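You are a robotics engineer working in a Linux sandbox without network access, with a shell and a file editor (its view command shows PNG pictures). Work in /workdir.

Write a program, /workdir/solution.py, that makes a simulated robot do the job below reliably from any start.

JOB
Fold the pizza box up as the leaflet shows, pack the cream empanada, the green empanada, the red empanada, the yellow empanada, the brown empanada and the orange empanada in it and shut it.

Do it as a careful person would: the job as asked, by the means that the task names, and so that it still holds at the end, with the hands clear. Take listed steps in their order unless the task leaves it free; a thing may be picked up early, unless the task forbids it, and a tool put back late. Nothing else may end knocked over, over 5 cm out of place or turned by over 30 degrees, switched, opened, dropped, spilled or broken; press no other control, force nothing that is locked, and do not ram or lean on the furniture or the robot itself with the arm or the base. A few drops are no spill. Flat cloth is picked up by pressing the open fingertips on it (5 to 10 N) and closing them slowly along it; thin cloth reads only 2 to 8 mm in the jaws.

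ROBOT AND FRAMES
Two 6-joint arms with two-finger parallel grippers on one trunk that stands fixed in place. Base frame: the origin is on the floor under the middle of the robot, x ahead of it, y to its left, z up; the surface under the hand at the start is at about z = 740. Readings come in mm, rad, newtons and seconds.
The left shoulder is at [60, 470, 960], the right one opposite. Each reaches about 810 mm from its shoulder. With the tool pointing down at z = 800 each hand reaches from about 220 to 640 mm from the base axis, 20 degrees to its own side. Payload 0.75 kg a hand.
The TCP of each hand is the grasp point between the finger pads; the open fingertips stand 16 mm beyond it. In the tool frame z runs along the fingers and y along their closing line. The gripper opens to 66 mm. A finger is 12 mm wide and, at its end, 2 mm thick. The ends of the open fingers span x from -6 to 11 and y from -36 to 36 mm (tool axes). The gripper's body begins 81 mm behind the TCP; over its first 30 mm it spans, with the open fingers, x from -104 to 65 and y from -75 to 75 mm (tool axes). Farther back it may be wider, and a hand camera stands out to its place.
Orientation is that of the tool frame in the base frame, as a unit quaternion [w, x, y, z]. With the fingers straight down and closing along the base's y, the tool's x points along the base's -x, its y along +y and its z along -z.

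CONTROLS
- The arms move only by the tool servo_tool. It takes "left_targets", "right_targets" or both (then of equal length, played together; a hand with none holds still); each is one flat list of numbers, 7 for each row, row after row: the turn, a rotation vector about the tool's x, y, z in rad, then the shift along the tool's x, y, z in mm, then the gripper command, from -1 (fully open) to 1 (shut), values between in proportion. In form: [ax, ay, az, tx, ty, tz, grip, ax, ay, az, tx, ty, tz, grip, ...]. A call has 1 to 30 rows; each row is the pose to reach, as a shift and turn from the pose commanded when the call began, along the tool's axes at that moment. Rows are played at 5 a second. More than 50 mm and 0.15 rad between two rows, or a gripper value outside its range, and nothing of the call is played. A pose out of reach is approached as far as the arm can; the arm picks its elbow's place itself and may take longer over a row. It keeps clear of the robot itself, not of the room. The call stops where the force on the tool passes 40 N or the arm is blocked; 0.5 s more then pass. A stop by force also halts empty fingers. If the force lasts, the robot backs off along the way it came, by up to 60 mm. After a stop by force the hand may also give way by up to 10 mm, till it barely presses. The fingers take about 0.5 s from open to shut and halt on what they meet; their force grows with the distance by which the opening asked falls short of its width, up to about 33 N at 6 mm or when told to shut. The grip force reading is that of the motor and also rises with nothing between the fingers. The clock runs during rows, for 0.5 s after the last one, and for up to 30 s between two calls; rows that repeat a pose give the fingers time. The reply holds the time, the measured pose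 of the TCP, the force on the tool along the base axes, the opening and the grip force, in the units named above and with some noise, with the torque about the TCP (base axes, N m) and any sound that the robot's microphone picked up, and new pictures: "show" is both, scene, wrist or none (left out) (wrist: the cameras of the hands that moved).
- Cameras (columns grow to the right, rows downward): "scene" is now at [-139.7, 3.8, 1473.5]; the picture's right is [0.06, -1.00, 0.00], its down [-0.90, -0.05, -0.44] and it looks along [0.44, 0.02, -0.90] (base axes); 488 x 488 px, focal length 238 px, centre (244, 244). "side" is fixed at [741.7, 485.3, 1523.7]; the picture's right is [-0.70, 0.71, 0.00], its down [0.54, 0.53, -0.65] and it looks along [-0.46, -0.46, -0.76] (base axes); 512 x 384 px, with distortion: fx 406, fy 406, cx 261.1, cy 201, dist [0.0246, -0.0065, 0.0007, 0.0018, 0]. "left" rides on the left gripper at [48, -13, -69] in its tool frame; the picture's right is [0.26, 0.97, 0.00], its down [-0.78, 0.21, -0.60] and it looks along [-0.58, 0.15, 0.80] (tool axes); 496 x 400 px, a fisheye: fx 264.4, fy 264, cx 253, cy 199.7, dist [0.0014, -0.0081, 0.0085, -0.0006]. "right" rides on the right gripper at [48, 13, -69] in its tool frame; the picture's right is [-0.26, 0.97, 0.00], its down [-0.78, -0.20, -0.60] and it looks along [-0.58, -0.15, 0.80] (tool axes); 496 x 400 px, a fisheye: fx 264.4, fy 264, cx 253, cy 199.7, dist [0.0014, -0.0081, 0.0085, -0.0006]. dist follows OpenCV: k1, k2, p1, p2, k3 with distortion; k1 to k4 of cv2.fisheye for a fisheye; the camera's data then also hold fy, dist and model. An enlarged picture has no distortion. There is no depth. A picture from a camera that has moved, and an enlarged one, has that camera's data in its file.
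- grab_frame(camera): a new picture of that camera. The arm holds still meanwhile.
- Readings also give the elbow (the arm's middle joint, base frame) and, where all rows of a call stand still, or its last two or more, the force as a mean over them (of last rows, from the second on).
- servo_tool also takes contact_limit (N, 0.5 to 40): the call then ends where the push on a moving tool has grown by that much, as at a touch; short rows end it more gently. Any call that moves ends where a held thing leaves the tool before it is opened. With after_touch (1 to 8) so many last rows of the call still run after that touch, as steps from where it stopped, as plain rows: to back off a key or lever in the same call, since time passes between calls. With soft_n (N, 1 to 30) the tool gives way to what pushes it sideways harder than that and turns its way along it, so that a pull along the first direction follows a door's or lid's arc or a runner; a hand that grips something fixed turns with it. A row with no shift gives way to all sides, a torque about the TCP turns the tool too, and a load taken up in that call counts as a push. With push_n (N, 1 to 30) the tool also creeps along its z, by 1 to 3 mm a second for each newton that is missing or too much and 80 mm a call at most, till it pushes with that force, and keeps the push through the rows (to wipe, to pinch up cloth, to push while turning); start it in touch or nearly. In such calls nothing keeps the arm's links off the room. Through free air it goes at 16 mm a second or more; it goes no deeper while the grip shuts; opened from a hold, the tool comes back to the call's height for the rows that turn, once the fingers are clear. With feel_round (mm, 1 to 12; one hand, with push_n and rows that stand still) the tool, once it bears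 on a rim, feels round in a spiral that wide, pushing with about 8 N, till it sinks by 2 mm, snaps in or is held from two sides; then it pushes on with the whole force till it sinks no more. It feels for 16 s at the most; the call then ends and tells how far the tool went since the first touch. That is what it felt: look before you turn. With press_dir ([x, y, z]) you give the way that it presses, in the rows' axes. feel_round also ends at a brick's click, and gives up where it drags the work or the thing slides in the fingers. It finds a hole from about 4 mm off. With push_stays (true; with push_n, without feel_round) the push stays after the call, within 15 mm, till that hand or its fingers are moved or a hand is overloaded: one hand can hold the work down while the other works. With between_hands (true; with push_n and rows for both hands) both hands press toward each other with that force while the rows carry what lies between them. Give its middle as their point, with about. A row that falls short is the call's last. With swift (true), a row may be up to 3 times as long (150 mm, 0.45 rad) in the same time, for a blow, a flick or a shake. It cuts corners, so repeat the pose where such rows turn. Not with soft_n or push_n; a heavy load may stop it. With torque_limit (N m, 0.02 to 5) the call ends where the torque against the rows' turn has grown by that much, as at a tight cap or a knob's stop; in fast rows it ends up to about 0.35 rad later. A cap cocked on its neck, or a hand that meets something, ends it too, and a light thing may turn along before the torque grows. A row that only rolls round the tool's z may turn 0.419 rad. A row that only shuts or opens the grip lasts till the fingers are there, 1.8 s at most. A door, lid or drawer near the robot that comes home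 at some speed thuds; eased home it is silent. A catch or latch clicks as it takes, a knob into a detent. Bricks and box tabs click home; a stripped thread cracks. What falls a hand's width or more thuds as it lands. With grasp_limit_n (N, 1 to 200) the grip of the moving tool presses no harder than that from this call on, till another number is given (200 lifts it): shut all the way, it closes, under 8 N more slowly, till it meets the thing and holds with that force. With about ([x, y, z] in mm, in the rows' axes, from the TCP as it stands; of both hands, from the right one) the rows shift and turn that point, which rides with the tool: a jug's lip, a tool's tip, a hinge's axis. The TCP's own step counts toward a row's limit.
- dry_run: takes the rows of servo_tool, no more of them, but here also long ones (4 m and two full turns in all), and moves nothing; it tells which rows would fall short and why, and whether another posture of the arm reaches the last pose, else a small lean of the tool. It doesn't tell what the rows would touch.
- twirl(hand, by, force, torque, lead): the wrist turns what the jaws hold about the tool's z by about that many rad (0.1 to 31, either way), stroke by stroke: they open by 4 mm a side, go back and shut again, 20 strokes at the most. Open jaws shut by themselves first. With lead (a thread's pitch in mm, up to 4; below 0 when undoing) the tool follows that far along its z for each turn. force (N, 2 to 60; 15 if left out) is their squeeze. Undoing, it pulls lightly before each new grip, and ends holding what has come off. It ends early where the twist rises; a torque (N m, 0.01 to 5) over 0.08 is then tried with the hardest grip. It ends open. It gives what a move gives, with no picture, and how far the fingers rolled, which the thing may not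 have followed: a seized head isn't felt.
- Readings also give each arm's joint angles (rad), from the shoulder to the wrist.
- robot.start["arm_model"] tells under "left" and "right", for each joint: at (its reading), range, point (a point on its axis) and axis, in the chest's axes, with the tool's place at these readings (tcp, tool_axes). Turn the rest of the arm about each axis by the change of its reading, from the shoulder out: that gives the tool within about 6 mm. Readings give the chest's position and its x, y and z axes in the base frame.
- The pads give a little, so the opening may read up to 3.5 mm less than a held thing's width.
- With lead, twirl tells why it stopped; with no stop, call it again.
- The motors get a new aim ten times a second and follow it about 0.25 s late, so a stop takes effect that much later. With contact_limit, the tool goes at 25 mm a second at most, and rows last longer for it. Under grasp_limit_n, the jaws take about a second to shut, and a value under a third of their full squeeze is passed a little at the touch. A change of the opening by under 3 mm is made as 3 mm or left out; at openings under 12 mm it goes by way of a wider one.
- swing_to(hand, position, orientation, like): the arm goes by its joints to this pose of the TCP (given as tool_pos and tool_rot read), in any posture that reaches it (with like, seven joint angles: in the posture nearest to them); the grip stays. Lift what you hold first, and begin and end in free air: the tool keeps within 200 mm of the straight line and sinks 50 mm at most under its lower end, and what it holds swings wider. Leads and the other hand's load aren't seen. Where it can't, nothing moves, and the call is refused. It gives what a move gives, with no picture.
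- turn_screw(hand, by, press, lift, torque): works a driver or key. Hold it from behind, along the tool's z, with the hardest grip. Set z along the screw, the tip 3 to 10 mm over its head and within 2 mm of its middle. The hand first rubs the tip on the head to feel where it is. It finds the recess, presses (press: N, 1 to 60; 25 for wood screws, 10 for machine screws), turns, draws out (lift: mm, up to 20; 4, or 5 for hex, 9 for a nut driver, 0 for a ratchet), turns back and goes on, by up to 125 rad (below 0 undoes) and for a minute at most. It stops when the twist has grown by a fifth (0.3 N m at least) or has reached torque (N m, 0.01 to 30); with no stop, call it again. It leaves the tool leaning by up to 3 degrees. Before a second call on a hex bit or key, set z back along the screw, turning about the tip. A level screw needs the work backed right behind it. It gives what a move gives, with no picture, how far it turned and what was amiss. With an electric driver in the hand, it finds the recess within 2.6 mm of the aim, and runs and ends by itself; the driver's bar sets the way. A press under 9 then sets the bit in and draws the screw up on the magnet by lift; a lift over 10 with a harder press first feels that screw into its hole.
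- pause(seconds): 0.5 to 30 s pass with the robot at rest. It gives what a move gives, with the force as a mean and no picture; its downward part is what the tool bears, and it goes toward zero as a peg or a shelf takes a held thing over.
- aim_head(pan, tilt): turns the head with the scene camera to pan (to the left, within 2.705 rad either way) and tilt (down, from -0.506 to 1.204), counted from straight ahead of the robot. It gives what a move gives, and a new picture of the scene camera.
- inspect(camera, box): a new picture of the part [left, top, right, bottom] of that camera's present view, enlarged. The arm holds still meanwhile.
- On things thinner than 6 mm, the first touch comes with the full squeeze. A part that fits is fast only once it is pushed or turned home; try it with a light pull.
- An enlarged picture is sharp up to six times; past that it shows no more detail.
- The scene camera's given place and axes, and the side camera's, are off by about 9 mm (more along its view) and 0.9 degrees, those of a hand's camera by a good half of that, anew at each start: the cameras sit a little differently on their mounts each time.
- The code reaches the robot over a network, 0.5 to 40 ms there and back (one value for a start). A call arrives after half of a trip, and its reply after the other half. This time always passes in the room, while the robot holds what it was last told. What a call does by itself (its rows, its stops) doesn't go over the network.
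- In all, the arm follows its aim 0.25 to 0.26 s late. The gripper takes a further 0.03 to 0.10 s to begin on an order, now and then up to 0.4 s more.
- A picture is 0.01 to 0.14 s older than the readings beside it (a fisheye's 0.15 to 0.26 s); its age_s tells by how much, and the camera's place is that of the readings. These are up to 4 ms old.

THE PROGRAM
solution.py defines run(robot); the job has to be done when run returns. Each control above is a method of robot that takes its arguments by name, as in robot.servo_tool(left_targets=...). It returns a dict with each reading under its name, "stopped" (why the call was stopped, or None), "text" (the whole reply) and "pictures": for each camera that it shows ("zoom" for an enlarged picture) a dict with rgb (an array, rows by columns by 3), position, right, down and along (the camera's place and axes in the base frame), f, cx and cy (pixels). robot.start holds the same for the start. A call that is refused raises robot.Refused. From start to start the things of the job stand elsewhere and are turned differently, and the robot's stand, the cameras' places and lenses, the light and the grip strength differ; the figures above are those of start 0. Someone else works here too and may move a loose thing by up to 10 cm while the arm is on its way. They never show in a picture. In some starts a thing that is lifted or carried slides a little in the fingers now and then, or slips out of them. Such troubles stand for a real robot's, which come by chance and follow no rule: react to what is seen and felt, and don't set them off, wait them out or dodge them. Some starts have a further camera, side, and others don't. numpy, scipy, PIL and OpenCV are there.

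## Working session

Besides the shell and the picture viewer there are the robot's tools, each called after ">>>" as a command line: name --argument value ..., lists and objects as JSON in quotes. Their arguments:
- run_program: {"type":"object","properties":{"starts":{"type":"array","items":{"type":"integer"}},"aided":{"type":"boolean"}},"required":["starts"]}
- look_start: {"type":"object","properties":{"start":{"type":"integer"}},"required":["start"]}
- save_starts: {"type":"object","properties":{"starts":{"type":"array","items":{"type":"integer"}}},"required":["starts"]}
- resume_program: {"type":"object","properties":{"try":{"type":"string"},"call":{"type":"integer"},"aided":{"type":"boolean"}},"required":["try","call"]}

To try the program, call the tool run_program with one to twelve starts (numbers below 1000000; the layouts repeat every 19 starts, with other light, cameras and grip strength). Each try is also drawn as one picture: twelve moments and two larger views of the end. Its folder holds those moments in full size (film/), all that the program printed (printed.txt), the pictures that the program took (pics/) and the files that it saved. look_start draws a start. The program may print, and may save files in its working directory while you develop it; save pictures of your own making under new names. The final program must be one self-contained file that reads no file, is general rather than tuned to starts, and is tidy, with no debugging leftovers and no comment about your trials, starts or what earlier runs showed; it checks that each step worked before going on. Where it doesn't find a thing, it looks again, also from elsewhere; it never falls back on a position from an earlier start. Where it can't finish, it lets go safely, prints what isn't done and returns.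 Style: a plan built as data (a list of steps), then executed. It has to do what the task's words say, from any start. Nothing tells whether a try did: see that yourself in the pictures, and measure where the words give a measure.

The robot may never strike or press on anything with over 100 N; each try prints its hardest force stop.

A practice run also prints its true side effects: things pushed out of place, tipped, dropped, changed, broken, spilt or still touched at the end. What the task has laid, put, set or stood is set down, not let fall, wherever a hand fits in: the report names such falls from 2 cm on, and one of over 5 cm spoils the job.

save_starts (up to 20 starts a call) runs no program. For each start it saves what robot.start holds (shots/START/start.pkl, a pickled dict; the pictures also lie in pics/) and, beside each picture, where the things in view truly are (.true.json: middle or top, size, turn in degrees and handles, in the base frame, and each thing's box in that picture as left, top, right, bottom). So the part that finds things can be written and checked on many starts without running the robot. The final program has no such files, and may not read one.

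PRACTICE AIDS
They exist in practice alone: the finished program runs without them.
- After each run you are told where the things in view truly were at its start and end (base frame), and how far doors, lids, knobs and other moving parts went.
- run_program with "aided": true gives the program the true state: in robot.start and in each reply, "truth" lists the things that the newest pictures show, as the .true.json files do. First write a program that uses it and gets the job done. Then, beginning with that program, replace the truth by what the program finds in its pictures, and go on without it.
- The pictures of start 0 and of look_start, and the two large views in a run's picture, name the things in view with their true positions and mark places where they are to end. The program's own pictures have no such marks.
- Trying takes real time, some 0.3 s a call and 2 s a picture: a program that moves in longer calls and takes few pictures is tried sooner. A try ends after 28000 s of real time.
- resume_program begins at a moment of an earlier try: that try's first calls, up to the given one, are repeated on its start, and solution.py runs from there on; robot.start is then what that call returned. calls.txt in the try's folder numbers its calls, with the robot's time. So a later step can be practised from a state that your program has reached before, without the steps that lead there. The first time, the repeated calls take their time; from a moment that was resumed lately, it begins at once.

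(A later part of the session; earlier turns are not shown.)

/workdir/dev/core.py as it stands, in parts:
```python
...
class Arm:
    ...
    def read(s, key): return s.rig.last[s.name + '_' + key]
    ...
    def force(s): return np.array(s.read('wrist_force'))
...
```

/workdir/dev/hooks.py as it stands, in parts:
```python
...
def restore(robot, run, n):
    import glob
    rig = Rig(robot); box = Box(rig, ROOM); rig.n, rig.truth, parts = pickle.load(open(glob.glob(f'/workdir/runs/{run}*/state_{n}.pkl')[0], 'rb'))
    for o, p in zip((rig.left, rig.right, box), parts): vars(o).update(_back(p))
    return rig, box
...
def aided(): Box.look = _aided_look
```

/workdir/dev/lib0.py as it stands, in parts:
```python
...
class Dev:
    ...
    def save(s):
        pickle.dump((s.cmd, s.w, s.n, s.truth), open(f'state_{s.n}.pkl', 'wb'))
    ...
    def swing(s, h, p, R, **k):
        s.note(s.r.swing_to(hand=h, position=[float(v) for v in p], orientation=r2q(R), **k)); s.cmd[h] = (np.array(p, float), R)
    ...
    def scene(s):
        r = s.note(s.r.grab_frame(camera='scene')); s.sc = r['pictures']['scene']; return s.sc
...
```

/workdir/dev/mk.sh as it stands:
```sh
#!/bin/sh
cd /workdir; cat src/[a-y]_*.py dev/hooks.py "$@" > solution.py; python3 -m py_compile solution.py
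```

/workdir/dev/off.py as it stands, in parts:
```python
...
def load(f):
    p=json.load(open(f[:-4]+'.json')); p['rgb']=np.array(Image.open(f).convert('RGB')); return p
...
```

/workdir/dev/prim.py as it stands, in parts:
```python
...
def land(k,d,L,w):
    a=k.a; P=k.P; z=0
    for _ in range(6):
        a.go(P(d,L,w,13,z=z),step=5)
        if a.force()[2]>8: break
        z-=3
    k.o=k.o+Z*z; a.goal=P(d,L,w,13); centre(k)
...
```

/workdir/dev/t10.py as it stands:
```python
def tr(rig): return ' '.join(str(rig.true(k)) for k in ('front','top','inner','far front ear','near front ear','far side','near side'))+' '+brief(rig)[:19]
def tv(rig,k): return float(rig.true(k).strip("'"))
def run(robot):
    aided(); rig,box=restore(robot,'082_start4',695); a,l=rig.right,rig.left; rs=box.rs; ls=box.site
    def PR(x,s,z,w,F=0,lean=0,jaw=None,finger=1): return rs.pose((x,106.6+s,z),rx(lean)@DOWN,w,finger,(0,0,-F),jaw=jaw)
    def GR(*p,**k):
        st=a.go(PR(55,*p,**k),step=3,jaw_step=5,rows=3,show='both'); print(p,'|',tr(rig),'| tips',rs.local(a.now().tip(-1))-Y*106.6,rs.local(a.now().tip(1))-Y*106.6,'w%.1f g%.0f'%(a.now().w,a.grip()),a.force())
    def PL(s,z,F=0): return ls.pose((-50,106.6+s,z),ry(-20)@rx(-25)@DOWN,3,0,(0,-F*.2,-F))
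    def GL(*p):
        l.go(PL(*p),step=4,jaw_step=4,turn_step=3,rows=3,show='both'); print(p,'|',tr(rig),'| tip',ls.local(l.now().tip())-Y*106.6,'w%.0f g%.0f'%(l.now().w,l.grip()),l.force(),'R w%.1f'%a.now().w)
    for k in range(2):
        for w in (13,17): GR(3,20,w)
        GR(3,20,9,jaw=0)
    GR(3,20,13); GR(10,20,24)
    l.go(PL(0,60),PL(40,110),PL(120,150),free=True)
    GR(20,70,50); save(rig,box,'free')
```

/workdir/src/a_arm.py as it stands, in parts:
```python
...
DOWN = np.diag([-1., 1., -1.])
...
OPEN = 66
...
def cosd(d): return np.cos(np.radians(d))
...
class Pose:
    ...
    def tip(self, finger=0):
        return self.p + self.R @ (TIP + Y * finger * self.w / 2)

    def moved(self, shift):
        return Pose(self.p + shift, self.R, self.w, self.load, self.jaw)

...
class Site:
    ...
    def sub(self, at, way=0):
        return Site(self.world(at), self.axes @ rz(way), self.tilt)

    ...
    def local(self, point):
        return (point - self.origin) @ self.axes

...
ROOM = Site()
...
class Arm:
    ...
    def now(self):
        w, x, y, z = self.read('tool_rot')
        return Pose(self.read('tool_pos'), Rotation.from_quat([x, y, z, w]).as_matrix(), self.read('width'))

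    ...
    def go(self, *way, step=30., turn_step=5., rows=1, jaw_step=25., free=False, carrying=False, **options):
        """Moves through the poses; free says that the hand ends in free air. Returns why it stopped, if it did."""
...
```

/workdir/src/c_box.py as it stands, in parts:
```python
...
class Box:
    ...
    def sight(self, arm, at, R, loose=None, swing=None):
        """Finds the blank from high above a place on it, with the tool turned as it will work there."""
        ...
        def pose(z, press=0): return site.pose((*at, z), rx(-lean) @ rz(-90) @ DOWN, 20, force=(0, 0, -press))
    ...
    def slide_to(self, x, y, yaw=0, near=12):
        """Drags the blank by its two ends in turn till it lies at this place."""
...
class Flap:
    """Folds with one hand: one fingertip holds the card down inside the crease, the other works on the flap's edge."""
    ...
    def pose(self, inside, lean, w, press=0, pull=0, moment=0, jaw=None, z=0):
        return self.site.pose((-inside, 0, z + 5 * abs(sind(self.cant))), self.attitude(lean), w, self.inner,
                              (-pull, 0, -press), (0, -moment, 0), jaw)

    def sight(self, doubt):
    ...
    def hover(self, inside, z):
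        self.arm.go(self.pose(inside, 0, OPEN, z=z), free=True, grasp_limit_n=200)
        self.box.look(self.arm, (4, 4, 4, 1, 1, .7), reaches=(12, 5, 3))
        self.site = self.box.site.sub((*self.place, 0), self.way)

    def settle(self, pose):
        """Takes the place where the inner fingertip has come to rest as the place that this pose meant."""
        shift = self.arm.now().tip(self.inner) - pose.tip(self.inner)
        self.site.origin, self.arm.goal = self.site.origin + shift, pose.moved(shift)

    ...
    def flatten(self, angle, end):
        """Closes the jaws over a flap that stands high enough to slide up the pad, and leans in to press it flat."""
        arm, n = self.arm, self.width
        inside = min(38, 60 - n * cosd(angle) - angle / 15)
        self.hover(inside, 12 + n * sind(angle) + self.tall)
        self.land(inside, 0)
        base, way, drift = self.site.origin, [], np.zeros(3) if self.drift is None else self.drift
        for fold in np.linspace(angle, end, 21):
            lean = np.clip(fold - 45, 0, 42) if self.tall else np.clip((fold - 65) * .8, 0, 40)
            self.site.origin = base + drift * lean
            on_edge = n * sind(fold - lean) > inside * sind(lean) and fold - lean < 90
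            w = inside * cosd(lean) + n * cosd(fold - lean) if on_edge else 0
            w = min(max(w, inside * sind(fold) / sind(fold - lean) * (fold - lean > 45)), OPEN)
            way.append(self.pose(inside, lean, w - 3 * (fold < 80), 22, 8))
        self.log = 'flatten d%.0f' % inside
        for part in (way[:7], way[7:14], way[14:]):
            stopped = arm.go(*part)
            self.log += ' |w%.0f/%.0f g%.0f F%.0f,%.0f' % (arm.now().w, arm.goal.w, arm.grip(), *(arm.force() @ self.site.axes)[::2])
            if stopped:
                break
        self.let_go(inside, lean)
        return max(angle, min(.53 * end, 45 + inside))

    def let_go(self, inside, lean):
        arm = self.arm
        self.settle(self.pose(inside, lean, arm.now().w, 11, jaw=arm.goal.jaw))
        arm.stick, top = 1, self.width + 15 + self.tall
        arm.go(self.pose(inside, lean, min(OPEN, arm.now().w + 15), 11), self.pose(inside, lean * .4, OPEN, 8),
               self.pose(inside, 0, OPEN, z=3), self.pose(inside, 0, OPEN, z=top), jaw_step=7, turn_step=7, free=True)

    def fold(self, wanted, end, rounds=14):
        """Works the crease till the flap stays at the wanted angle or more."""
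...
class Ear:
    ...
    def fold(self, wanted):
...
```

>>> resume_program --try "082_start4" --call 695 --aided true

```text
start 4: the program ran to its end; ended at 904 s after 10 calls; force stops 0; side effects: none; picture: runs/084_start4/film.png
truly, at the start (base frame, mm): pizza box middle [359.0, -200.0, 741.0], turned 179.0 degrees; empanada middle [427.0, 194.0, 754.0], turned -91.0 degrees; pizza box inside top [359.0, -201.0, 743.0], turned 179.0 degrees; empanada middle [436.0, 292.0, 754.0], turned -101.0 degrees; empanada middle [505.0, 187.0, 754.0], turned -98.0 degrees; empanada middle [514.0, 285.0, 754.0], turned -88.0 degrees; empanada middle [582.0, 179.0, 754.0], turned -90.0 degrees; empanada middle [592.0, 278.0, 754.0], turned -99.0 degrees; baking sheet middle [508.0, 236.0, 744.0], turned -95.0 degrees; pizza box front wall middle [360.0, -69.0, 741.0], turned to -0.0 degrees (shut 90.0, open 0.0); pizza box wall top middle [360.0, -42.0, 741.0], turned to 0.0 degrees (shut 90.0, open 0.0); pizza box inner wall middle [360.0, -15.0, 741.0], turned to 0.0 degrees (shut 90.0, open 0.0); pizza box right front ear middle [234.0, -66.0, 741.0], turned to -0.0 degrees (shut 90.0, open 0.0); pizza box left front ear middle [485.0, -69.0, 741.0], turned to -0.0 degrees (shut 90.0, open 0.0); pizza box right side middle [233.0, -199.0, 741.0], turned to 0.0 degrees (shut 90.0, open 0.0); pizza box left side middle [484.0, -201.0, 741.0], turned to 0.0 degrees (shut 90.0, open 0.0)
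truly, at the end (base frame, mm): pizza box middle [399.0, -235.0, 742.0], turned 180.0 degrees; empanada middle [427.0, 194.0, 754.0], turned -91.0 degrees; pizza box inside top [399.0, -236.0, 743.0], turned 180.0 degrees; empanada middle [436.0, 292.0, 754.0], turned -101.0 degrees; empanada middle [505.0, 187.0, 754.0], turned -98.0 degrees; empanada middle [514.0, 285.0, 754.0], turned -88.0 degrees; empanada middle [582.0, 179.0, 754.0], turned -90.0 degrees; empanada middle [592.0, 278.0, 754.0], turned -99.0 degrees; pizza box inner wall middle [400.0, -125.0, 794.0], turned to 73.0 degrees (shut 90.0, open 0.0); pizza box wall top middle [400.0, -102.0, 785.0], turned to 37.3 degrees (shut 90.0, open 0.0); pizza box front wall middle [400.0, -115.0, 762.0], turned to 56.8 degrees (shut 90.0, open 0.0); pizza box left side middle [504.0, -235.0, 765.0], turned to 82.7 degrees (shut 90.0, open 0.0); pizza box right front ear middle [324.0, -127.0, 769.0], turned to 83.0 degrees (shut 90.0, open 0.0); pizza box right side middle [294.0, -234.0, 765.0], turned to 82.7 degrees (shut 90.0, open 0.0); pizza box left back ear middle [478.0, -348.0, 768.0], turned to 68.6 degrees (shut 90.0, open 0.0); pizza box back wall middle [398.0, -365.0, 741.0], turned to -0.0 degrees (shut 90.0, open 0.0)
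truly, parts that move: pizza box front wall turns from 90 (shut) to 0 (open) degrees: -0 at the start, -0 to 90.6 on the way, 56.8 at the end; pizza box wall top turns from 90 (shut) to 0 (open) degrees: 0 at the start, 0 to 74.6 on the way, 37.3 at the end; pizza box inner wall turns from 90 (shut) to 0 (open) degrees: 0 at the start, 0 to 124 on the way, 73 at the end; pizza box right front ear turns from 90 (shut) to 0 (open) degrees: -0 at the start, -0 to 90 on the way, 83 at the end; pizza box left front ear turns from 90 (shut) to 0 (open) degrees: -0 at the start, -0 to -0 on the way, -0 at the end; pizza box right side turns from 90 (shut) to 0 (open) degrees: 0 at the start, 0 to 88.6 on the way, 82.7 at the end; pizza box left side turns from 90 (shut) to 0 (open) degrees: 0 at the start, 0 to 88.6 on the way, 82.7 at the end; pizza box left back ear turns from 90 (shut) to 0 (open) degrees: 68.6 at the start, 68.6 to 68.6 on the way, 68.6 at the end
(3, 20, 13) | 90 74 94 90' 90 89 89 [404, -234, 742] 1  | tips [59.3 -7.1 28.3] [58.6  5.5 27.5] w12.7 g4 [-0.4  0.3 -5.6]
(3, 20, 17) | 90 75 94 90' 90 89 89 [404, -234, 742] 1  | tips [58.1 -9.7 28.9] [57.2  6.1 27.9] w15.9 g0 [ 3.5  4.7 -1.6]
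(3, 20, 9) | 90 73 96 90' 90 88 88 [403, -235, 742] 0  | tips [58.1 -7.  28.9] [57.6  4.3 28.2] w11.4 g24 [-6.6 -6.1  0.1]
(3, 20, 13) | 90 74 96 90' 90 88 88 [403, -235, 742] 0  | tips [58.8 -7.7 28.6] [58.1  5.1 27.8] w12.9 g0 [ 3.8  3.  -2.2]
(3, 20, 17) | 90 74 96 90' 90 88 88 [403, -235, 742] 0  | tips [ 58.6 -10.6  28.8] [57.8  5.2 27.8] w15.9 g0 [ 4.9  4.4 -2.7]
(3, 20, 9) | 90 73 98 90' 90 88 88 [402, -235, 742] 0  | tips [58.7 -7.8 28.8] [58.1  3.5 28.1] w11.3 g24 [-6.6 -6.1  0.7]
(3, 20, 13) | 90 73 97 90' 90 88 88 [402, -235, 742] 0  | tips [58.5 -8.8 27.9] [57.8  4.6 27.1] w13.5 g0 [ 3.4  3.3 -2. ]
(10, 20, 24) | 90 73 97 90' 90 88 88 [402, -235, 742] 0  | tips [ 60.8 -12.6  31.5] [59.6 11.7 30.1] w24.4 g0 [-2.3 -2.8  0. ]
(20, 70, 50) | 57 37 73 90' 83 83 83 [399, -235, 742] 0  | tips [ 59.9 -25.3  81.8] [57.2 24.4 79.2] w49.8 g0 [ 0.5  2.8 -2.4]
SAVED 705 free [399, -235, 742] 0 fs=83 ns=83 front=57 top=37 inner=73 ffe=90' nfe=83 fbe=69 nbe=72'
```

```bash
cd /workdir; python3 - <<'EOF'
s=open('/workdir/dev/t10.py').read()
s=s[:s.index("    for k in range(2):")]+'''    GR(3,20,17); GR(8,15,36); GR(8,2,36)
    for k in range(2):
        GR(3,2,9,jaw=0); GR(3,2,14)
    GR(10,10,24)
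    l.go(PL(0,60),PL(40,110),PL(120,150),free=True)
    GR(20,70,50); save(rig,box,'free')
'''
open('/workdir/dev/t10.py','w').write(s)
EOF
sh dev/mk.sh dev/t10.py
```

```text
(no output)
```

>>> resume_program --try "082_start4" --call 695 --aided true

```text
start 4: the program ran to its end; ended at 905 s after 10 calls; force stops 0; side effects: none; picture: runs/085_start4/film.png
truly, at the start (base frame, mm): pizza box middle [359.0, -200.0, 741.0], turned 179.0 degrees; empanada middle [427.0, 194.0, 754.0], turned -91.0 degrees; pizza box inside top [359.0, -201.0, 743.0], turned 179.0 degrees; empanada middle [436.0, 292.0, 754.0], turned -101.0 degrees; empanada middle [505.0, 187.0, 754.0], turned -98.0 degrees; empanada middle [514.0, 285.0, 754.0], turned -88.0 degrees; empanada middle [582.0, 179.0, 754.0], turned -90.0 degrees; empanada middle [592.0, 278.0, 754.0], turned -99.0 degrees; baking sheet middle [508.0, 236.0, 744.0], turned -95.0 degrees; pizza box front wall middle [360.0, -69.0, 741.0], turned to -0.0 degrees (shut 90.0, open 0.0); pizza box wall top middle [360.0, -42.0, 741.0], turned to 0.0 degrees (shut 90.0, open 0.0); pizza box inner wall middle [360.0, -15.0, 741.0], turned to 0.0 degrees (shut 90.0, open 0.0); pizza box right front ear middle [234.0, -66.0, 741.0], turned to -0.0 degrees (shut 90.0, open 0.0); pizza box left front ear middle [485.0, -69.0, 741.0], turned to -0.0 degrees (shut 90.0, open 0.0); pizza box right side middle [233.0, -199.0, 741.0], turned to 0.0 degrees (shut 90.0, open 0.0); pizza box left side middle [484.0, -201.0, 741.0], turned to 0.0 degrees (shut 90.0, open 0.0)
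truly, at the end (base frame, mm): pizza box middle [397.0, -233.0, 742.0], turned 180.0 degrees; empanada middle [427.0, 194.0, 754.0], turned -91.0 degrees; pizza box inside top [397.0, -235.0, 743.0], turned 180.0 degrees; empanada middle [436.0, 292.0, 754.0], turned -101.0 degrees; empanada middle [505.0, 187.0, 754.0], turned -98.0 degrees; empanada middle [514.0, 285.0, 754.0], turned -88.0 degrees; empanada middle [582.0, 179.0, 754.0], turned -90.0 degrees; empanada middle [592.0, 278.0, 754.0], turned -99.0 degrees; pizza box inner wall middle [398.0, -124.0, 794.0], turned to 72.6 degrees (shut 90.0, open 0.0); pizza box wall top middle [398.0, -100.0, 785.0], turned to 37.4 degrees (shut 90.0, open 0.0); pizza box front wall middle [398.0, -113.0, 762.0], turned to 56.9 degrees (shut 90.0, open 0.0); pizza box left side middle [501.0, -234.0, 765.0], turned to 82.5 degrees (shut 90.0, open 0.0); pizza box right front ear middle [322.0, -125.0, 769.0], turned to 82.9 degrees (shut 90.0, open 0.0); pizza box right side middle [292.0, -232.0, 765.0], turned to 82.5 degrees (shut 90.0, open 0.0); pizza box left back ear middle [475.0, -347.0, 769.0], turned to 68.6 degrees (shut 90.0, open 0.0); pizza box back wall middle [396.0, -364.0, 741.0], turned to -0.0 degrees (shut 90.0, open 0.0)
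truly, parts that move: pizza box front wall turns from 90 (shut) to 0 (open) degrees: -0 at the start, -0 to 90.5 on the way, 56.9 at the end; pizza box wall top turns from 90 (shut) to 0 (open) degrees: 0 at the start, 0 to 78.3 on the way, 37.4 at the end; pizza box inner wall turns from 90 (shut) to 0 (open) degrees: 0 at the start, 0 to 119.9 on the way, 72.6 at the end; pizza box right front ear turns from 90 (shut) to 0 (open) degrees: -0 at the start, -0 to 91.2 on the way, 82.9 at the end; pizza box left front ear turns from 90 (shut) to 0 (open) degrees: -0 at the start, -0 to -0 on the way, -0 at the end; pizza box right side turns from 90 (shut) to 0 (open) degrees: 0 at the start, 0 to 88.7 on the way, 82.5 at the end; pizza box left side turns from 90 (shut) to 0 (open) degrees: 0 at the start, 0 to 88.7 on the way, 82.5 at the end; pizza box right back ear turns from 90 (shut) to 0 (open) degrees: 72.3 at the start, 72.3 to 72.3 on the way, 72.3 at the end
(3, 20, 17) | 90 69 92 90' 90 88 88 [403, -234, 742] 0  | tips [ 57.1 -12.5  28. ] [56.   6.1 26.7] w18.7 g0 [ 3.3  3.3 -1.9]
(8, 15, 36) | 90 73 87 90' 90 88 88 [403, -234, 742] 0  | tips [ 60.2 -25.7  26.2] [58.  10.5 23.9] w36.4 g0 [ 3.9  3.9 -2.3]
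(8, 2, 36) | 90 78 84 90' 90 89 89 [403, -234, 742] 0  | tips [ 59.2 -27.   12.3] [57.1  9.3 10. ] w36.4 g0 [-1.4 -1.9  1.3]
(3, 2, 9) | 90 75 93 90' 91 88 88 [402, -235, 741] 0  | tips [ 61.8 -11.3  14. ] [61.1  3.8 13. ] w15.2 g19 [-5.5 -5.6  1.8]
(3, 2, 14) | 90 75 94 90' 91 88 88 [402, -235, 741] 0  | tips [ 61.8 -11.3  14. ] [61.1  4.1 13. ] w15.5 g6 [4.3 3.5 1.1]
(3, 2, 9) | 90 70 101 90' 91 88 88 [402, -235, 741] 0  | tips [61.7 -9.4 14. ] [61.1  3.5 13.2] w13.0 g19 [-5.3 -6.3  1.9]
(3, 2, 14) | 90 70 102 90' 91 88 88 [402, -235, 741] 0  | tips [ 61.1 -10.   11.4] [60.4  4.2 10.6] w14.3 g1 [4.5 4.3 0.8]
(10, 10, 24) | 90 71 101 90' 91 88 88 [402, -235, 741] 0  | tips [ 61.  -12.5  19.8] [59.9 11.7 18.3] w24.3 g0 [-0.3 -0.8 -2.4]
(20, 70, 50) | 57 37 73 90' 83 82 82 [397, -233, 742] 0  | tips [ 58.5 -25.1  79.2] [55.7 23.3 76.5] w48.5 g0 [-0.1  0.8 -2.3]
SAVED 705 free [397, -233, 742] 0 fs=82 ns=82 front=57 top=37 inner=73 ffe=90' nfe=83 fbe=69 nbe=72'
```

```bash
cd /workdir; grep -E "flatten|SAVED" runs/068_start7/printed.txt | cut -c1-200; grep -l wing runs/*/printed.txt; sed -n '/^def aided/,$p' runs/068_start7/solution.py | head -30
```

```text
SAVED 25  [397, -250, 742] 2 
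    flap flatten d25 |w42/38 g9 F11,15 |w35/31 g9 F10,24 |w18/18 g12 F-2,8 => exp 70 seen 45 true 42
    flap flatten d32 |w43/43 g0 F8,13 |w30/34 g0 F7,23 |w12/15 g0 F8,21 => exp 77 seen 87 true 85
SAVED 97 flap 162s [389, -201, 742] 3 flap=85
    far wing flatten d24 |w41/38 g6 F8,11 |w32/30 g3 F2,21 |w16/16 g1 F-1,5 => exp 69 seen 56 true 55
    far wing flatten d37 |w50/50 g0 F8,16 |w34/35 g0 F4,25 |w17/17 g0 F6,22 => exp 82 seen 73 true 81
SAVED 193 far wing 195s [371, -225, 742] -7 fw=81 flap=85
    near wing flatten d24 |w38/38 g0 F3,2 |w36/30 g12 F11,24 |w31/31 g14 F0,9 => exp 69 seen 37 true 31
    near wing flatten d28 |w44/41 g7 F10,19 |w30/32 g0 F10,23 |w12/13 g0 F11,25 => exp 73 seen 64 true 64
    near wing flatten d42 |w51/53 g0 F10,17 |w35/37 g0 F10,22 |w17/20 g0 F11,22 => exp 82 seen 81 true 83
SAVED 257 near wing 125s [420, -235, 742] 2 fw=81 nw=83 flap=85
SAVED 375 top 211s [397, -319, 742] 2 fw=81' nw=83' flap=85' inner=8
    far side flatten d20 |w37/37 g0 F10,18 |w32/31 g0 F1,23 |w13/13 g5 F-1,28 => exp 65 seen 69 true 68
    far side flatten d43 |w56/56 g0 F7,16 |w40/43 g0 F-3,27 |w27/26 g5 F5,19 => exp 76 seen 74 true 75
SAVED 456 far side 150s [355, -267, 742] 5 fs=75 fw=81 nw=83' flap=85' inner=8'
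    near side flatten d18 |w39/37 g5 F8,18 |w29/29 g2 F-1,5 => exp 63 seen 40 true 39
    near side flatten d23 |w39/40 g0 F8,17 |w31/33 g0 F10,18 |w14/14 g0 F9,20 => exp 68 seen 83 true 64
SAVED 532 near side 122s [432, -261, 742] -4 fs=75 ns=64 fw=81' nw=83 flap=84' inner=8'
runs/002_start18/printed.txt
runs/012_start0/printed.txt
runs/033_start3/printed.txt
runs/034_start3/printed.txt
runs/050_start4/printed.txt
runs/051_start18/printed.txt
runs/051_start4/printed.txt
runs/052_start4/printed.txt
runs/052_start7/printed.txt
runs/053_start3/printed.txt
runs/053_start4/printed.txt
runs/055_start4/printed.txt
runs/057_start4/printed.txt
runs/058_start4/printed.txt
runs/059_start4/printed.txt
runs/060_start4/printed.txt
runs/061_start4/printed.txt
runs/062_start4/printed.txt
runs/063_start4/printed.txt
runs/064_start4/printed.txt
runs/065_start4/printed.txt
runs/066_start4/printed.txt
runs/068_start7/printed.txt
runs/070_start4/printed.txt
runs/070_start7/printed.txt
runs/071_start7/printed.txt
```

```bash
cd /workdir; python3 - <<'EOF'
s=open('/workdir/src/c_box.py').read()
s=s.replace("inside = min(38, 60 - n * cosd(angle) - angle / 15)\n","inside = 60 - n * cosd(angle) - angle / 15\n        flat = end > 170 and inside > n + 4.5\n        inside, end = min(n + 7 if flat else 38, inside), min(end, 155 if flat else 165)\n")
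s=s.replace("""            if stopped:
                break
        self.let_go(inside, lean)
        return max(angle, min(.53""","""            if stopped:
                break
        if flat and not stopped:
            for lean in (25, 15, 5):
                self.site.origin = base + drift * lean
                arm.go(self.pose(inside, lean, 21, 24, 3), show='wrist')
                self.log += ' |%s F%.0f,%.0f' % (self.box.rig.true(self.name), *(arm.force() @ self.site.axes)[::2])
        self.let_go(inside, lean)
        return max(angle, min(.53""")
s=s.replace("""        arm.go(self.pose(inside, lean, min(OPEN, arm.now().w + 15), 11), self.pose""","""        lean = max(lean, 25) if arm.now().w < 30 else lean
        arm.go(self.pose(inside, lean, min(OPEN, arm.now().w + 15), 11), self.pose""")
open('/workdir/src/c_box.py','w').write(s)
EOF
cat > dev/t10.py <<'EOF'
def run(robot):
    aided(); rig,box=restore(robot,'082_start4',704); a,l=rig.right,rig.left
    l.go(l.goal.moved(Z*60),free=True); l.swing(ROOM.pose((330,400,1030),DOWN,66)); a.go(a.goal.moved(Z*90),free=True)
    for name in ('near wing','far wing','flap'):
        try:
            box.slide_to(395,-230,near=25); Flap(box,name).fold(88,180,8)
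        except Stuck as e: print('STUCK',e)
        save(rig,box,name)
    print(scene(rig)); save(rig,box,'end')
EOF
sh dev/mk.sh dev/t10.py
```

```text
(no output)
```

>>> resume_program --try "082_start4" --call 704 --aided true

```text
start 4: the program ran to its end; ended at 1283 s after 320 calls; force stops 3, the hardest at 48 N; side effects: none; picture: runs/086_start4/film.png
truly, at the start (base frame, mm): pizza box middle [359.0, -200.0, 741.0], turned 179.0 degrees; empanada middle [427.0, 194.0, 754.0], turned -91.0 degrees; pizza box inside top [359.0, -201.0, 743.0], turned 179.0 degrees; empanada middle [436.0, 292.0, 754.0], turned -101.0 degrees; empanada middle [505.0, 187.0, 754.0], turned -98.0 degrees; empanada middle [514.0, 285.0, 754.0], turned -88.0 degrees; empanada middle [582.0, 179.0, 754.0], turned -90.0 degrees; empanada middle [592.0, 278.0, 754.0], turned -99.0 degrees; baking sheet middle [508.0, 236.0, 744.0], turned -95.0 degrees; pizza box front wall middle [360.0, -69.0, 741.0], turned to -0.0 degrees (shut 90.0, open 0.0); pizza box wall top middle [360.0, -42.0, 741.0], turned to 0.0 degrees (shut 90.0, open 0.0); pizza box inner wall middle [360.0, -15.0, 741.0], turned to 0.0 degrees (shut 90.0, open 0.0); pizza box right front ear middle [234.0, -66.0, 741.0], turned to -0.0 degrees (shut 90.0, open 0.0); pizza box left front ear middle [485.0, -69.0, 741.0], turned to -0.0 degrees (shut 90.0, open 0.0); pizza box right side middle [233.0, -199.0, 741.0], turned to 0.0 degrees (shut 90.0, open 0.0); pizza box left side middle [484.0, -201.0, 741.0], turned to 0.0 degrees (shut 90.0, open 0.0)
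truly, at the end (base frame, mm): pizza box middle [370.0, -162.0, 742.0], turned -178.0 degrees; empanada middle [427.0, 194.0, 754.0], turned -91.0 degrees; pizza box inside top [370.0, -164.0, 743.0], turned -178.0 degrees; empanada middle [436.0, 292.0, 754.0], turned -101.0 degrees; empanada middle [505.0, 187.0, 754.0], turned -98.0 degrees; empanada middle [514.0, 285.0, 754.0], turned -88.0 degrees; empanada middle [582.0, 179.0, 754.0], turned -90.0 degrees; empanada middle [592.0, 278.0, 754.0], turned -99.0 degrees; pizza box lid flap middle [381.0, -539.0, 742.0], turned to 0.0 degrees (shut 90.0, open 0.0); pizza box right lid wing middle [282.0, -425.0, 760.0], turned to 94.6 degrees (shut 90.0, open 0.0); pizza box lid middle [378.0, -418.0, 741.0], turned to 0.0 degrees (shut 90.0, open 0.0); pizza box left lid wing middle [472.0, -419.0, 760.0], turned to 97.2 degrees (shut 90.0, open 0.0); pizza box back wall middle [374.0, -293.0, 742.0], turned to -0.0 degrees (shut 90.0, open 0.0); pizza box right back ear middle [297.0, -276.0, 766.0], turned to 72.0 degrees (shut 90.0, open 0.0); pizza box left back ear middle [450.0, -273.0, 766.0], turned to 68.3 degrees (shut 90.0, open 0.0); baking sheet middle [508.0, 236.0, 744.0], turned -95.0 degrees
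truly, parts that move: pizza box front wall turns from 90 (shut) to 0 (open) degrees: -0 at the start, -0 to 90.5 on the way, 89.5 at the end; pizza box wall top turns from 90 (shut) to 0 (open) degrees: 0 at the start, 0 to 81.5 on the way, 81.2 at the end; pizza box inner wall turns from 90 (shut) to 0 (open) degrees: 0 at the start, 0 to 119.9 on the way, 97.8 at the end; pizza box right front ear turns from 90 (shut) to 0 (open) degrees: -0 at the start, -0 to 90 on the way, 89.6 at the end; pizza box left front ear turns from 90 (shut) to 0 (open) degrees: -0 at the start, -0 to -0 on the way, -0 at the end; pizza box right side turns from 90 (shut) to 0 (open) degrees: 0 at the start, 0 to 88.9 on the way, 88.8 at the end; pizza box left side turns from 90 (shut) to 0 (open) degrees: 0 at the start, 0 to 88.9 on the way, 88.8 at the end; pizza box right back ear turns from 90 (shut) to 0 (open) degrees: 72.3 at the start, 72 to 72.3 on the way, 72 at the end
 (the readings are from after the stop); the commande
    near wing d19 w0.3 g8 |3 w-2 g12 F9,23 |6 w-1 g12 F10,28 |9 w-2 g23 F9,29 |13 w-2 g22 F12,33 |18 w-2 g20 F10,32 |24 w-2 g16 F11,33 |30 w-11 g0 F8,26 |36 w-9 g0 F-2,1 => 11 749 
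    near wing d19 w0.0 g7 |4 w-1 g11 F6,14 |10 w-2 g11 F12,29 |17 w-2 g9 F14,33 |24 w-2 g11 F9,35 |30 w-1 g7 F11,31 |36 w-1 g8 F8,31 |42 w-2 g11 F11,33 => 32 767 
  [776] stopped in row 2 (right hand): the force on the tool passed its limit at 48 N (the readings are from after the stop); the commande
    near wing flatten d24 |w37/37 g0 F16,33 |w22/26 g0 F9,30 |w10/8 g10 F13,36 => 83 779 
    near wing flatten d47 |w52/52 g0 F11,21 |w35/36 g0 F9,23 |w21/22 g0 F11,22 |156 F-0,17 |164 F-0,14 |172 F-2,11 => 95 794 
SAVED 794 near wing [398, -231, 742] -1 fs=89' ns=89 nw=95 front=90' top=81' inner=98' ffe=90' nfe=90' fbe=69 nbe=72
    far wing d19 w1.3 g10 |3 w-3 g9 F6,28 |6 w-3 g9 F14,26 |9 w-4 g16 F10,28 |13 w-7 g18 F12,28 |18 w-7 g17 F12,30 |24 w-19 g0 F8,29 => 7 819 
    far wing d19 w1.1 g9 |3 w-5 g4 F9,22 |6 w-5 g16 F14,26 |9 w-9 g18 F11,27 |13 w-11 g18 F14,28 |18 w-11 g17 F11,30 |24 w-15 g12 F14,25 => 11 838 
    far wing d19 w-1.0 g13 |4 w-0 g12 F9,30 |10 w-2 g11 F11,27 |17 w-2 g12 F8,32 |24 w-1 g8 F10,30 |30 w-1 g8 F9,31 |36 w-1 g7 F11,25 |42 w-4 g2 F11,25 => 32 857 
    far wing flatten d24 |w40/37 g8 F10,17 |w32/26 g15 F6,27 |w27/8 g24 F4,36 => 45 870 
    far wing flatten d29 |w41/43 g0 F8,18 |w24/27 g0 F-1,28 |w11/9 g8 F1,26 => 82 883 
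    far wing flatten d47 |w50/52 g0 F6,21 |w34/36 g0 F3,25 |w20/22 g0 F4,23 |164 F1,15 |170 F0,19 |172 F-5,26 => 97 899 
SAVED 899 far wing [350, -188, 742] -2 fs=89 ns=89' fw=97 nw=95 front=90' top=81' inner=98' ffe=90' nfe=90' fbe=68 nbe=72
    flap d19 w1.8 g12 |3 w-8 g0 F8,22 => 1 928 
    flap d19 w2.2 g11 |3 w-8 g0 F8,24 => 1 941 
    flap d19 w1.7 g12 |3 w-8 g0 F9,19 => 0 955 
    flap d19 w0.7 g8 |3 w-9 g0 F7,15 => 0 968 
    flap d19 w3.3 g14 |3 w-8 g0 F7,18 => 0 982 
    flap d19 w2.8 g14 |3 w-8 g0 F6,22 => 0 995 
    flap d19 w-0.2 g7 |3 w-8 g0 F5,22 => 0 1009 
    flap d19 w0.5 g10 |3 w-8 g0 F6,12 => 0 1023 
STUCK the flap does not stay up
SAVED 1023 flap [370, -162, 742] 2 fs=89' ns=89' fw=97 nw=95 front=90' top=81' inner=98' ffe=90' nfe=90' fbe=68 nbe=72
[370, -162, 742] 2 fs=89' ns=89' fw=97 nw=95 front=90' top=81' inner=98' ffe=90' nfe=90' fbe=68 nbe=72
SAVED 1024 end [370, -162, 742] 2 fs=89' ns=89' fw=97 nw=95 front=90' top=81' inner=98' ffe=90' nfe=90' fbe=68 nbe=72
```

```bash
cd /workdir; head -8 runs/086_start4/printed.txt | cut -c1-200; ls runs/086_start4/ | grep fit | tr '\n' ' '; cat > tmp/k3.py <<'EOF'
exec(open('/workdir/dev/off.py').read())
run=sorted(glob.glob(f'/workdir/runs/{sys.argv[1]}*'))[-1]
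for f in sorted(glob.glob(run+'/fit_*.pkl'),key=lambda f:int(f.split('_')[-1][:-4])):
    cam,p,a,r,T=pickle.load(open(f,'rb'))
    if r: print(f.split('_')[-1][:-4], 'z%.0f'%p[2], len(r['seen']), '%.2f'%r['match'].mean(), 'tilt',np.degrees(r['B'][:2,2]), 'doubt',r['doubt'][:3],np.degrees(r['doubt'][3:6]))
EOF
python3 tmp/k3.py 086 | tail -32
```

```text
  [727] stopped in row 2 (right hand): the force on the tool passed its limit at 48 N (the readings are from after the stop); the commande
    near wing d19 w3.7 g16 |3 w0 g16 F8,23 |6 w0 g15 F10,26 |9 w-0 g24 F9,31 |13 w-12 g0 F8,29 => 0 730 
  [745] stopped in row 3 (right hand): the force on the tool passed its limit at 40 N (the readings are from after the stop); the commande
    near wing d19 w0.3 g8 |3 w-2 g12 F9,23 |6 w-1 g12 F10,28 |9 w-2 g23 F9,29 |13 w-2 g22 F12,33 |18 w-2 g20 F10,32 |24 w-2 g16 F11,33 |30 w-11 g0 F8,26 |36 w-9 g0 F-2,1 => 11 749 
    near wing d19 w0.0 g7 |4 w-1 g11 F6,14 |10 w-2 g11 F12,29 |17 w-2 g9 F14,33 |24 w-2 g11 F9,35 |30 w-1 g7 F11,31 |36 w-1 g8 F8,31 |42 w-2 g11 F11,33 => 32 767 
  [776] stopped in row 2 (right hand): the force on the tool passed its limit at 48 N (the readings are from after the stop); the commande
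    near wing flatten d24 |w37/37 g0 F16,33 |w22/26 g0 F9,30 |w10/8 g10 F13,36 => 83 779 
    near wing flatten d47 |w52/52 g0 F11,21 |w35/36 g0 F9,23 |w21/22 g0 F11,22 |156 F-0,17 |164 F-0,14 |172 F-2,11 => 95 794 
fit_1009.pkl fit_1012.pkl fit_1023.pkl fit_711.pkl fit_714.pkl fit_730.pkl fit_733.pkl fit_749.pkl fit_752.pkl fit_767.pkl fit_770.pkl fit_779.pkl fit_782.pkl fit_794.pkl fit_798.pkl fit_801.pkl fit_819.pkl fit_822.pkl fit_838.pkl fit_841.pkl fit_857.pkl fit_860.pkl fit_870.pkl fit_873.pkl fit_883.pkl fit_886.pkl fit_899.pkl fit_903.pkl fit_908.pkl fit_912.pkl fit_915.pkl fit_928.pkl fit_931.pkl fit_941.pkl fit_944.pkl fit_955.pkl fit_958.pkl fit_968.pkl fit_971.pkl fit_982.pkl fit_985.pkl fit_995.pkl fit_998.pkl 798 z998 89 0.48 tilt [-0.7  5.2] doubt [1.6 0.7 1. ] [0.2 0.5 0.1]
801 z875 30 0.52 tilt [-1.1  5.3] doubt [0.6 1.9 1.7] [0.7 0.8 0.3]
819 z1015 73 0.54 tilt [-1.4  5.5] doubt [1.9 0.9 1.3] [0.2 0.6 0.2]
822 z876 30 0.60 tilt [-1.9  5.7] doubt [0.6 1.3 1.1] [0.7 0.7 0.3]
838 z1022 72 0.53 tilt [-1.8  5.5] doubt [2.  1.  1.3] [0.2 0.6 0.2]
841 z881 31 0.58 tilt [-2.3  5.8] doubt [0.6 1.4 1.1] [0.7 0.7 0.3]
857 z1021 73 0.57 tilt [-1.9  5.6] doubt [2.1 0.9 1.3] [0.2 0.6 0.2]
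860 z882 32 0.60 tilt [-2.2  5.6] doubt [0.6 1.3 1.1] [0.6 0.7 0.3]
870 z1019 71 0.54 tilt [-1.4  5.5] doubt [1.9 1.  1.7] [0.2 0.6 0.2]
873 z889 37 0.54 tilt [-1.8  5.7] doubt [0.6 1.3 1.1] [0.6 0.7 0.3]
883 z1023 75 0.53 tilt [-1.4  5.3] doubt [2.3 1.  1.4] [0.2 0.7 0.2]
886 z894 44 0.52 tilt [-1.1  5.5] doubt [0.7 1.2 1. ] [0.6 0.5 0.3]
899 z1017 70 0.44 tilt [-0.4  5.3] doubt [2.2 1.1 1.3] [0.2 0.6 0.2]
903 z1001 117 0.57 tilt [-1.9  4.6] doubt [1.4 0.7 1.2] [0.1 0.4 0.1]
908 z996 103 0.58 tilt [-1.4  5. ] doubt [1.7 0.7 1.3] [0.1 0.5 0.2]
912 z999 50 0.57 tilt [1.7 5. ] doubt [2.5 2.  1.6] [0.5 0.7 0.2]
915 z864 21 0.45 tilt [1.6 5. ] doubt [2.1 0.6 1.6] [0.8 0.9 0.4]
928 z1008 51 0.59 tilt [2.5 5.8] doubt [2.6 2.3 2. ] [0.6 0.7 0.2]
931 z866 21 0.53 tilt [2.5 5.7] doubt [2.1 0.7 1.7] [0.8 0.9 0.4]
941 z1008 50 0.60 tilt [2.8 6. ] doubt [2.6 2.3 2. ] [0.6 0.7 0.2]
944 z868 21 0.49 tilt [2.8 5.9] doubt [2.1 0.7 1.7] [0.9 0.9 0.4]
955 z1012 49 0.60 tilt [2.8 5.9] doubt [2.8 2.3 2. ] [0.6 0.8 0.2]
958 z864 21 0.53 tilt [2.9 5.9] doubt [2.1 0.6 1.6] [0.8 0.8 0.4]
968 z1010 46 0.60 tilt [2.9 6.1] doubt [3.  2.2 2.2] [0.6 0.8 0.2]
971 z866 23 0.51 tilt [3. 6.] doubt [2.1 0.7 1.7] [0.8 0.8 0.4]
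982 z1007 50 0.58 tilt [2.6 6.3] doubt [2.6 2.3 2.1] [0.7 0.8 0.2]
985 z868 22 0.51 tilt [2.8 6.2] doubt [2.1 0.7 1.7] [0.8 0.8 0.4]
995 z1008 49 0.62 tilt [2.3 6.2] doubt [2.6 2.3 2. ] [0.7 0.7 0.2]
998 z869 21 0.56 tilt [2.5 6.2] doubt [2.1 0.7 1.7] [0.8 0.8 0.4]
1009 z1009 49 0.63 tilt [2.5 6.3] doubt [2.6 2.4 2. ] [0.7 0.7 0.2]
1012 z867 22 0.55 tilt [2.7 6.2] doubt [2.1 0.7 1.7] [0.8 0.8 0.4]
1023 z1009 46 0.61 tilt [2.4 6.3] doubt [2.9 2.3 2.1] [0.7 0.8 0.2]
```

```bash
cd /workdir; cat > dev/t10.py <<'EOF'
def run(robot):
    aided(); rig,box=restore(robot,'086_start4',1024); a,l=rig.right,rig.left
    f=Flap(box,'flap'); f.sight(1); print('cant',f.cant,f.inner); f.hover(19,25); f.land(19,24)
    for lean in (21,14,7,4,2,0,-1,-2,-3,-4,-5,-6,-8,-10,-8,-6,-5,-4,-3,-2,-1,0,2,4):
        a.go(f.pose(19,lean,OPEN,22),turn_step=3.5,rows=2); n=a.now(); S=box.site.sub((*f.place,0),f.way)
        d=(n.tip(-f.inner)-n.tip(f.inner))@S.tilt@S.axes
        print(lean,'read %.1f'%np.degrees(np.arctan2(d[2],d[0])),S.local(n.tip(f.inner)),S.local(n.tip(-f.inner)),a.force()@S.axes,'M %.2f'%(np.array(a.read('moment'))@S.axes)[1])
        if lean>0: f.settle(a.goal)
    f.let_go(19,4)
EOF
sh dev/mk.sh dev/t10.py
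```

```text
(no output)
```

>>> resume_program --try "086_start4" --call 1024 --aided true

```text
start 4: the program ran to its end; ended at 1315 s after 34 calls; force stops 3, the hardest at 48 N; side effects: none; picture: runs/087_start4/film.png
truly, at the start (base frame, mm): pizza box middle [359.0, -200.0, 741.0], turned 179.0 degrees; empanada middle [427.0, 194.0, 754.0], turned -91.0 degrees; pizza box inside top [359.0, -201.0, 743.0], turned 179.0 degrees; empanada middle [436.0, 292.0, 754.0], turned -101.0 degrees; empanada middle [505.0, 187.0, 754.0], turned -98.0 degrees; empanada middle [514.0, 285.0, 754.0], turned -88.0 degrees; empanada middle [582.0, 179.0, 754.0], turned -90.0 degrees; empanada middle [592.0, 278.0, 754.0], turned -99.0 degrees; baking sheet middle [508.0, 236.0, 744.0], turned -95.0 degrees; pizza box front wall middle [360.0, -69.0, 741.0], turned to -0.0 degrees (shut 90.0, open 0.0); pizza box wall top middle [360.0, -42.0, 741.0], turned to 0.0 degrees (shut 90.0, open 0.0); pizza box inner wall middle [360.0, -15.0, 741.0], turned to 0.0 degrees (shut 90.0, open 0.0); pizza box right front ear middle [234.0, -66.0, 741.0], turned to -0.0 degrees (shut 90.0, open 0.0); pizza box left front ear middle [485.0, -69.0, 741.0], turned to -0.0 degrees (shut 90.0, open 0.0); pizza box right side middle [233.0, -199.0, 741.0], turned to 0.0 degrees (shut 90.0, open 0.0); pizza box left side middle [484.0, -201.0, 741.0], turned to 0.0 degrees (shut 90.0, open 0.0)
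truly, at the end (base frame, mm): pizza box middle [370.0, -161.0, 742.0], turned -178.0 degrees; empanada middle [427.0, 194.0, 754.0], turned -91.0 degrees; pizza box inside top [370.0, -163.0, 743.0], turned -178.0 degrees; empanada middle [436.0, 292.0, 754.0], turned -101.0 degrees; empanada middle [505.0, 187.0, 754.0], turned -98.0 degrees; empanada middle [514.0, 285.0, 754.0], turned -88.0 degrees; empanada middle [582.0, 179.0, 754.0], turned -90.0 degrees; empanada middle [592.0, 278.0, 754.0], turned -99.0 degrees; pizza box lid flap middle [382.0, -538.0, 742.0], turned to 0.1 degrees (shut 90.0, open 0.0); pizza box lid middle [378.0, -417.0, 741.0], turned to 0.0 degrees (shut 90.0, open 0.0); pizza box left lid wing middle [473.0, -418.0, 760.0], turned to 97.2 degrees (shut 90.0, open 0.0); pizza box right lid wing middle [283.0, -423.0, 760.0], turned to 94.6 degrees (shut 90.0, open 0.0); pizza box back wall middle [374.0, -292.0, 741.0], turned to -0.0 degrees (shut 90.0, open 0.0); pizza box left back ear middle [451.0, -272.0, 766.0], turned to 68.3 degrees (shut 90.0, open 0.0); pizza box right back ear middle [297.0, -275.0, 766.0], turned to 72.0 degrees (shut 90.0, open 0.0); baking sheet middle [508.0, 236.0, 744.0], turned -95.0 degrees
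truly, parts that move: pizza box front wall turns from 90 (shut) to 0 (open) degrees: -0 at the start, -0 to 89.5 on the way, 89.5 at the end; pizza box wall top turns from 90 (shut) to 0 (open) degrees: 0 at the start, 0 to 81.3 on the way, 81.2 at the end; pizza box inner wall turns from 90 (shut) to 0 (open) degrees: 0 at the start, 0 to 97.8 on the way, 97.8 at the end; pizza box right front ear turns from 90 (shut) to 0 (open) degrees: -0 at the start, -0 to 89.6 on the way, 89.6 at the end; pizza box left front ear turns from 90 (shut) to 0 (open) degrees: -0 at the start, -0 to -0 on the way, -0 at the end; pizza box right side turns from 90 (shut) to 0 (open) degrees: 0 at the start, 0 to 88.9 on the way, 88.8 at the end; pizza box left side turns from 90 (shut) to 0 (open) degrees: 0 at the start, 0 to 88.9 on the way, 88.8 at the end; pizza box left back ear turns from 90 (shut) to 0 (open) degrees: 68.6 at the start, 68.3 to 68.6 on the way, 68.3 at the end
cant -9 1
21 read 21.0 [-19.2  -2.7  -0.2] [36.6 11.3 28.9] [ 1.5  0.5 14.1] M 0.29
14 read 14.3 [-18.3  -5.   -1.6] [40.6  8.9 20.8] [ 3.4  0.9 13.6] M 0.29
7 read 7.2 [-17.8  -7.7  -3.1] [44.2  6.2 11.9] [ 1.6 -3.4 15.8] M 0.43
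4 read 4.4 [-18.   -8.6  -3.8] [44.8  5.   8.1] [ 1.5 -2.6 14.8] M 0.46
2 read 2.4 [-18.1  -9.6  -4.1] [45.   3.7  5.6] [ 2.4 -2.7 14.5] M 0.38
0 read 0.6 [-18.1 -10.3  -4.5] [45.3  3.2  3.2] [ 1.1 -3.5 19. ] M 0.49
-1 read -0.8 [-18.1 -10.7  -4.7] [45.6  2.9  1.4] [ 1.3 -4.9 21. ] M 0.62
-2 read -1.8 [-18.2 -11.   -5. ] [45.6  2.7  0.1] [ 1.3 -5.5 20. ] M 0.66
-3 read -2.8 [-18.3 -11.5  -5.2] [45.7  2.  -1.2] [ 1.4 -4.5 18.5] M 0.55
-4 read -3.8 [-18.1 -11.8  -5.1] [46.2  1.7 -2.4] [ 2.1 -3.6 17.5] M 0.50
-5 read -4.8 [-17.9 -12.3  -5.5] [46.4  1.6 -3.8] [ 1.6 -5.9 18.4] M 0.64
-6 read -5.5 [-18.3 -11.9  -5.4] [46.3  1.2 -4.6] [ 1.3 -5.6 18.4] M -0.49
-8 read -7.3 [-18.1 -11.9  -3.9] [46.2  0.8 -5. ] [ 0.2 -7.1 25.5] M -0.91
-10 read -9.3 [-17.3 -12.5  -2.3] [46.4  0.1 -5.7] [ -0.8 -10.3  31.4] M -1.05
-8 read -8.0 [-18.  -11.8  -3.1] [46.2  0.5 -5.1] [-0.6 -4.9 17.8] M -0.52
-6 read -5.8 [-18.1 -11.8  -5.2] [46.2  1.  -4.7] [-0.  -1.5 15.6] M -0.39
-5 read -5.2 [-18.  -11.5  -5.5] [46.7  1.4 -4.2] [ 0.5 -0.1 15. ] M 0.57
-4 read -4.3 [-18.  -11.3  -5.2] [46.6  1.9 -2.9] [ 2.5 -2.  14.9] M 0.60
-3 read -3.0 [-18.2 -10.6  -5.4] [46.3  2.7 -1.6] [ 2.2  1.1 14.9] M 0.56
-2 read -2.1 [-17.9 -10.3  -5.4] [46.4  3.  -0.7] [ 2.1  2.3 14.2] M 0.55
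-1 read -1.0 [-18.3 -10.   -5. ] [45.9  3.1  1.1] [ 1.7  3.4 12.7] M 0.48
0 read -0.1 [-18.3  -9.5  -4.6] [45.7  3.6  2.4] [ 1.4  0.3 14.5] M 0.55
2 read 1.8 [-18.1  -8.9  -4.5] [45.6  4.3  4.6] [ 0.3  1.3 14.8] M 0.57
4 read 3.8 [-18.1  -8.2  -3.8] [45.2  5.3  7.6] [ 0.6  0.1 17. ] M 0.59
```

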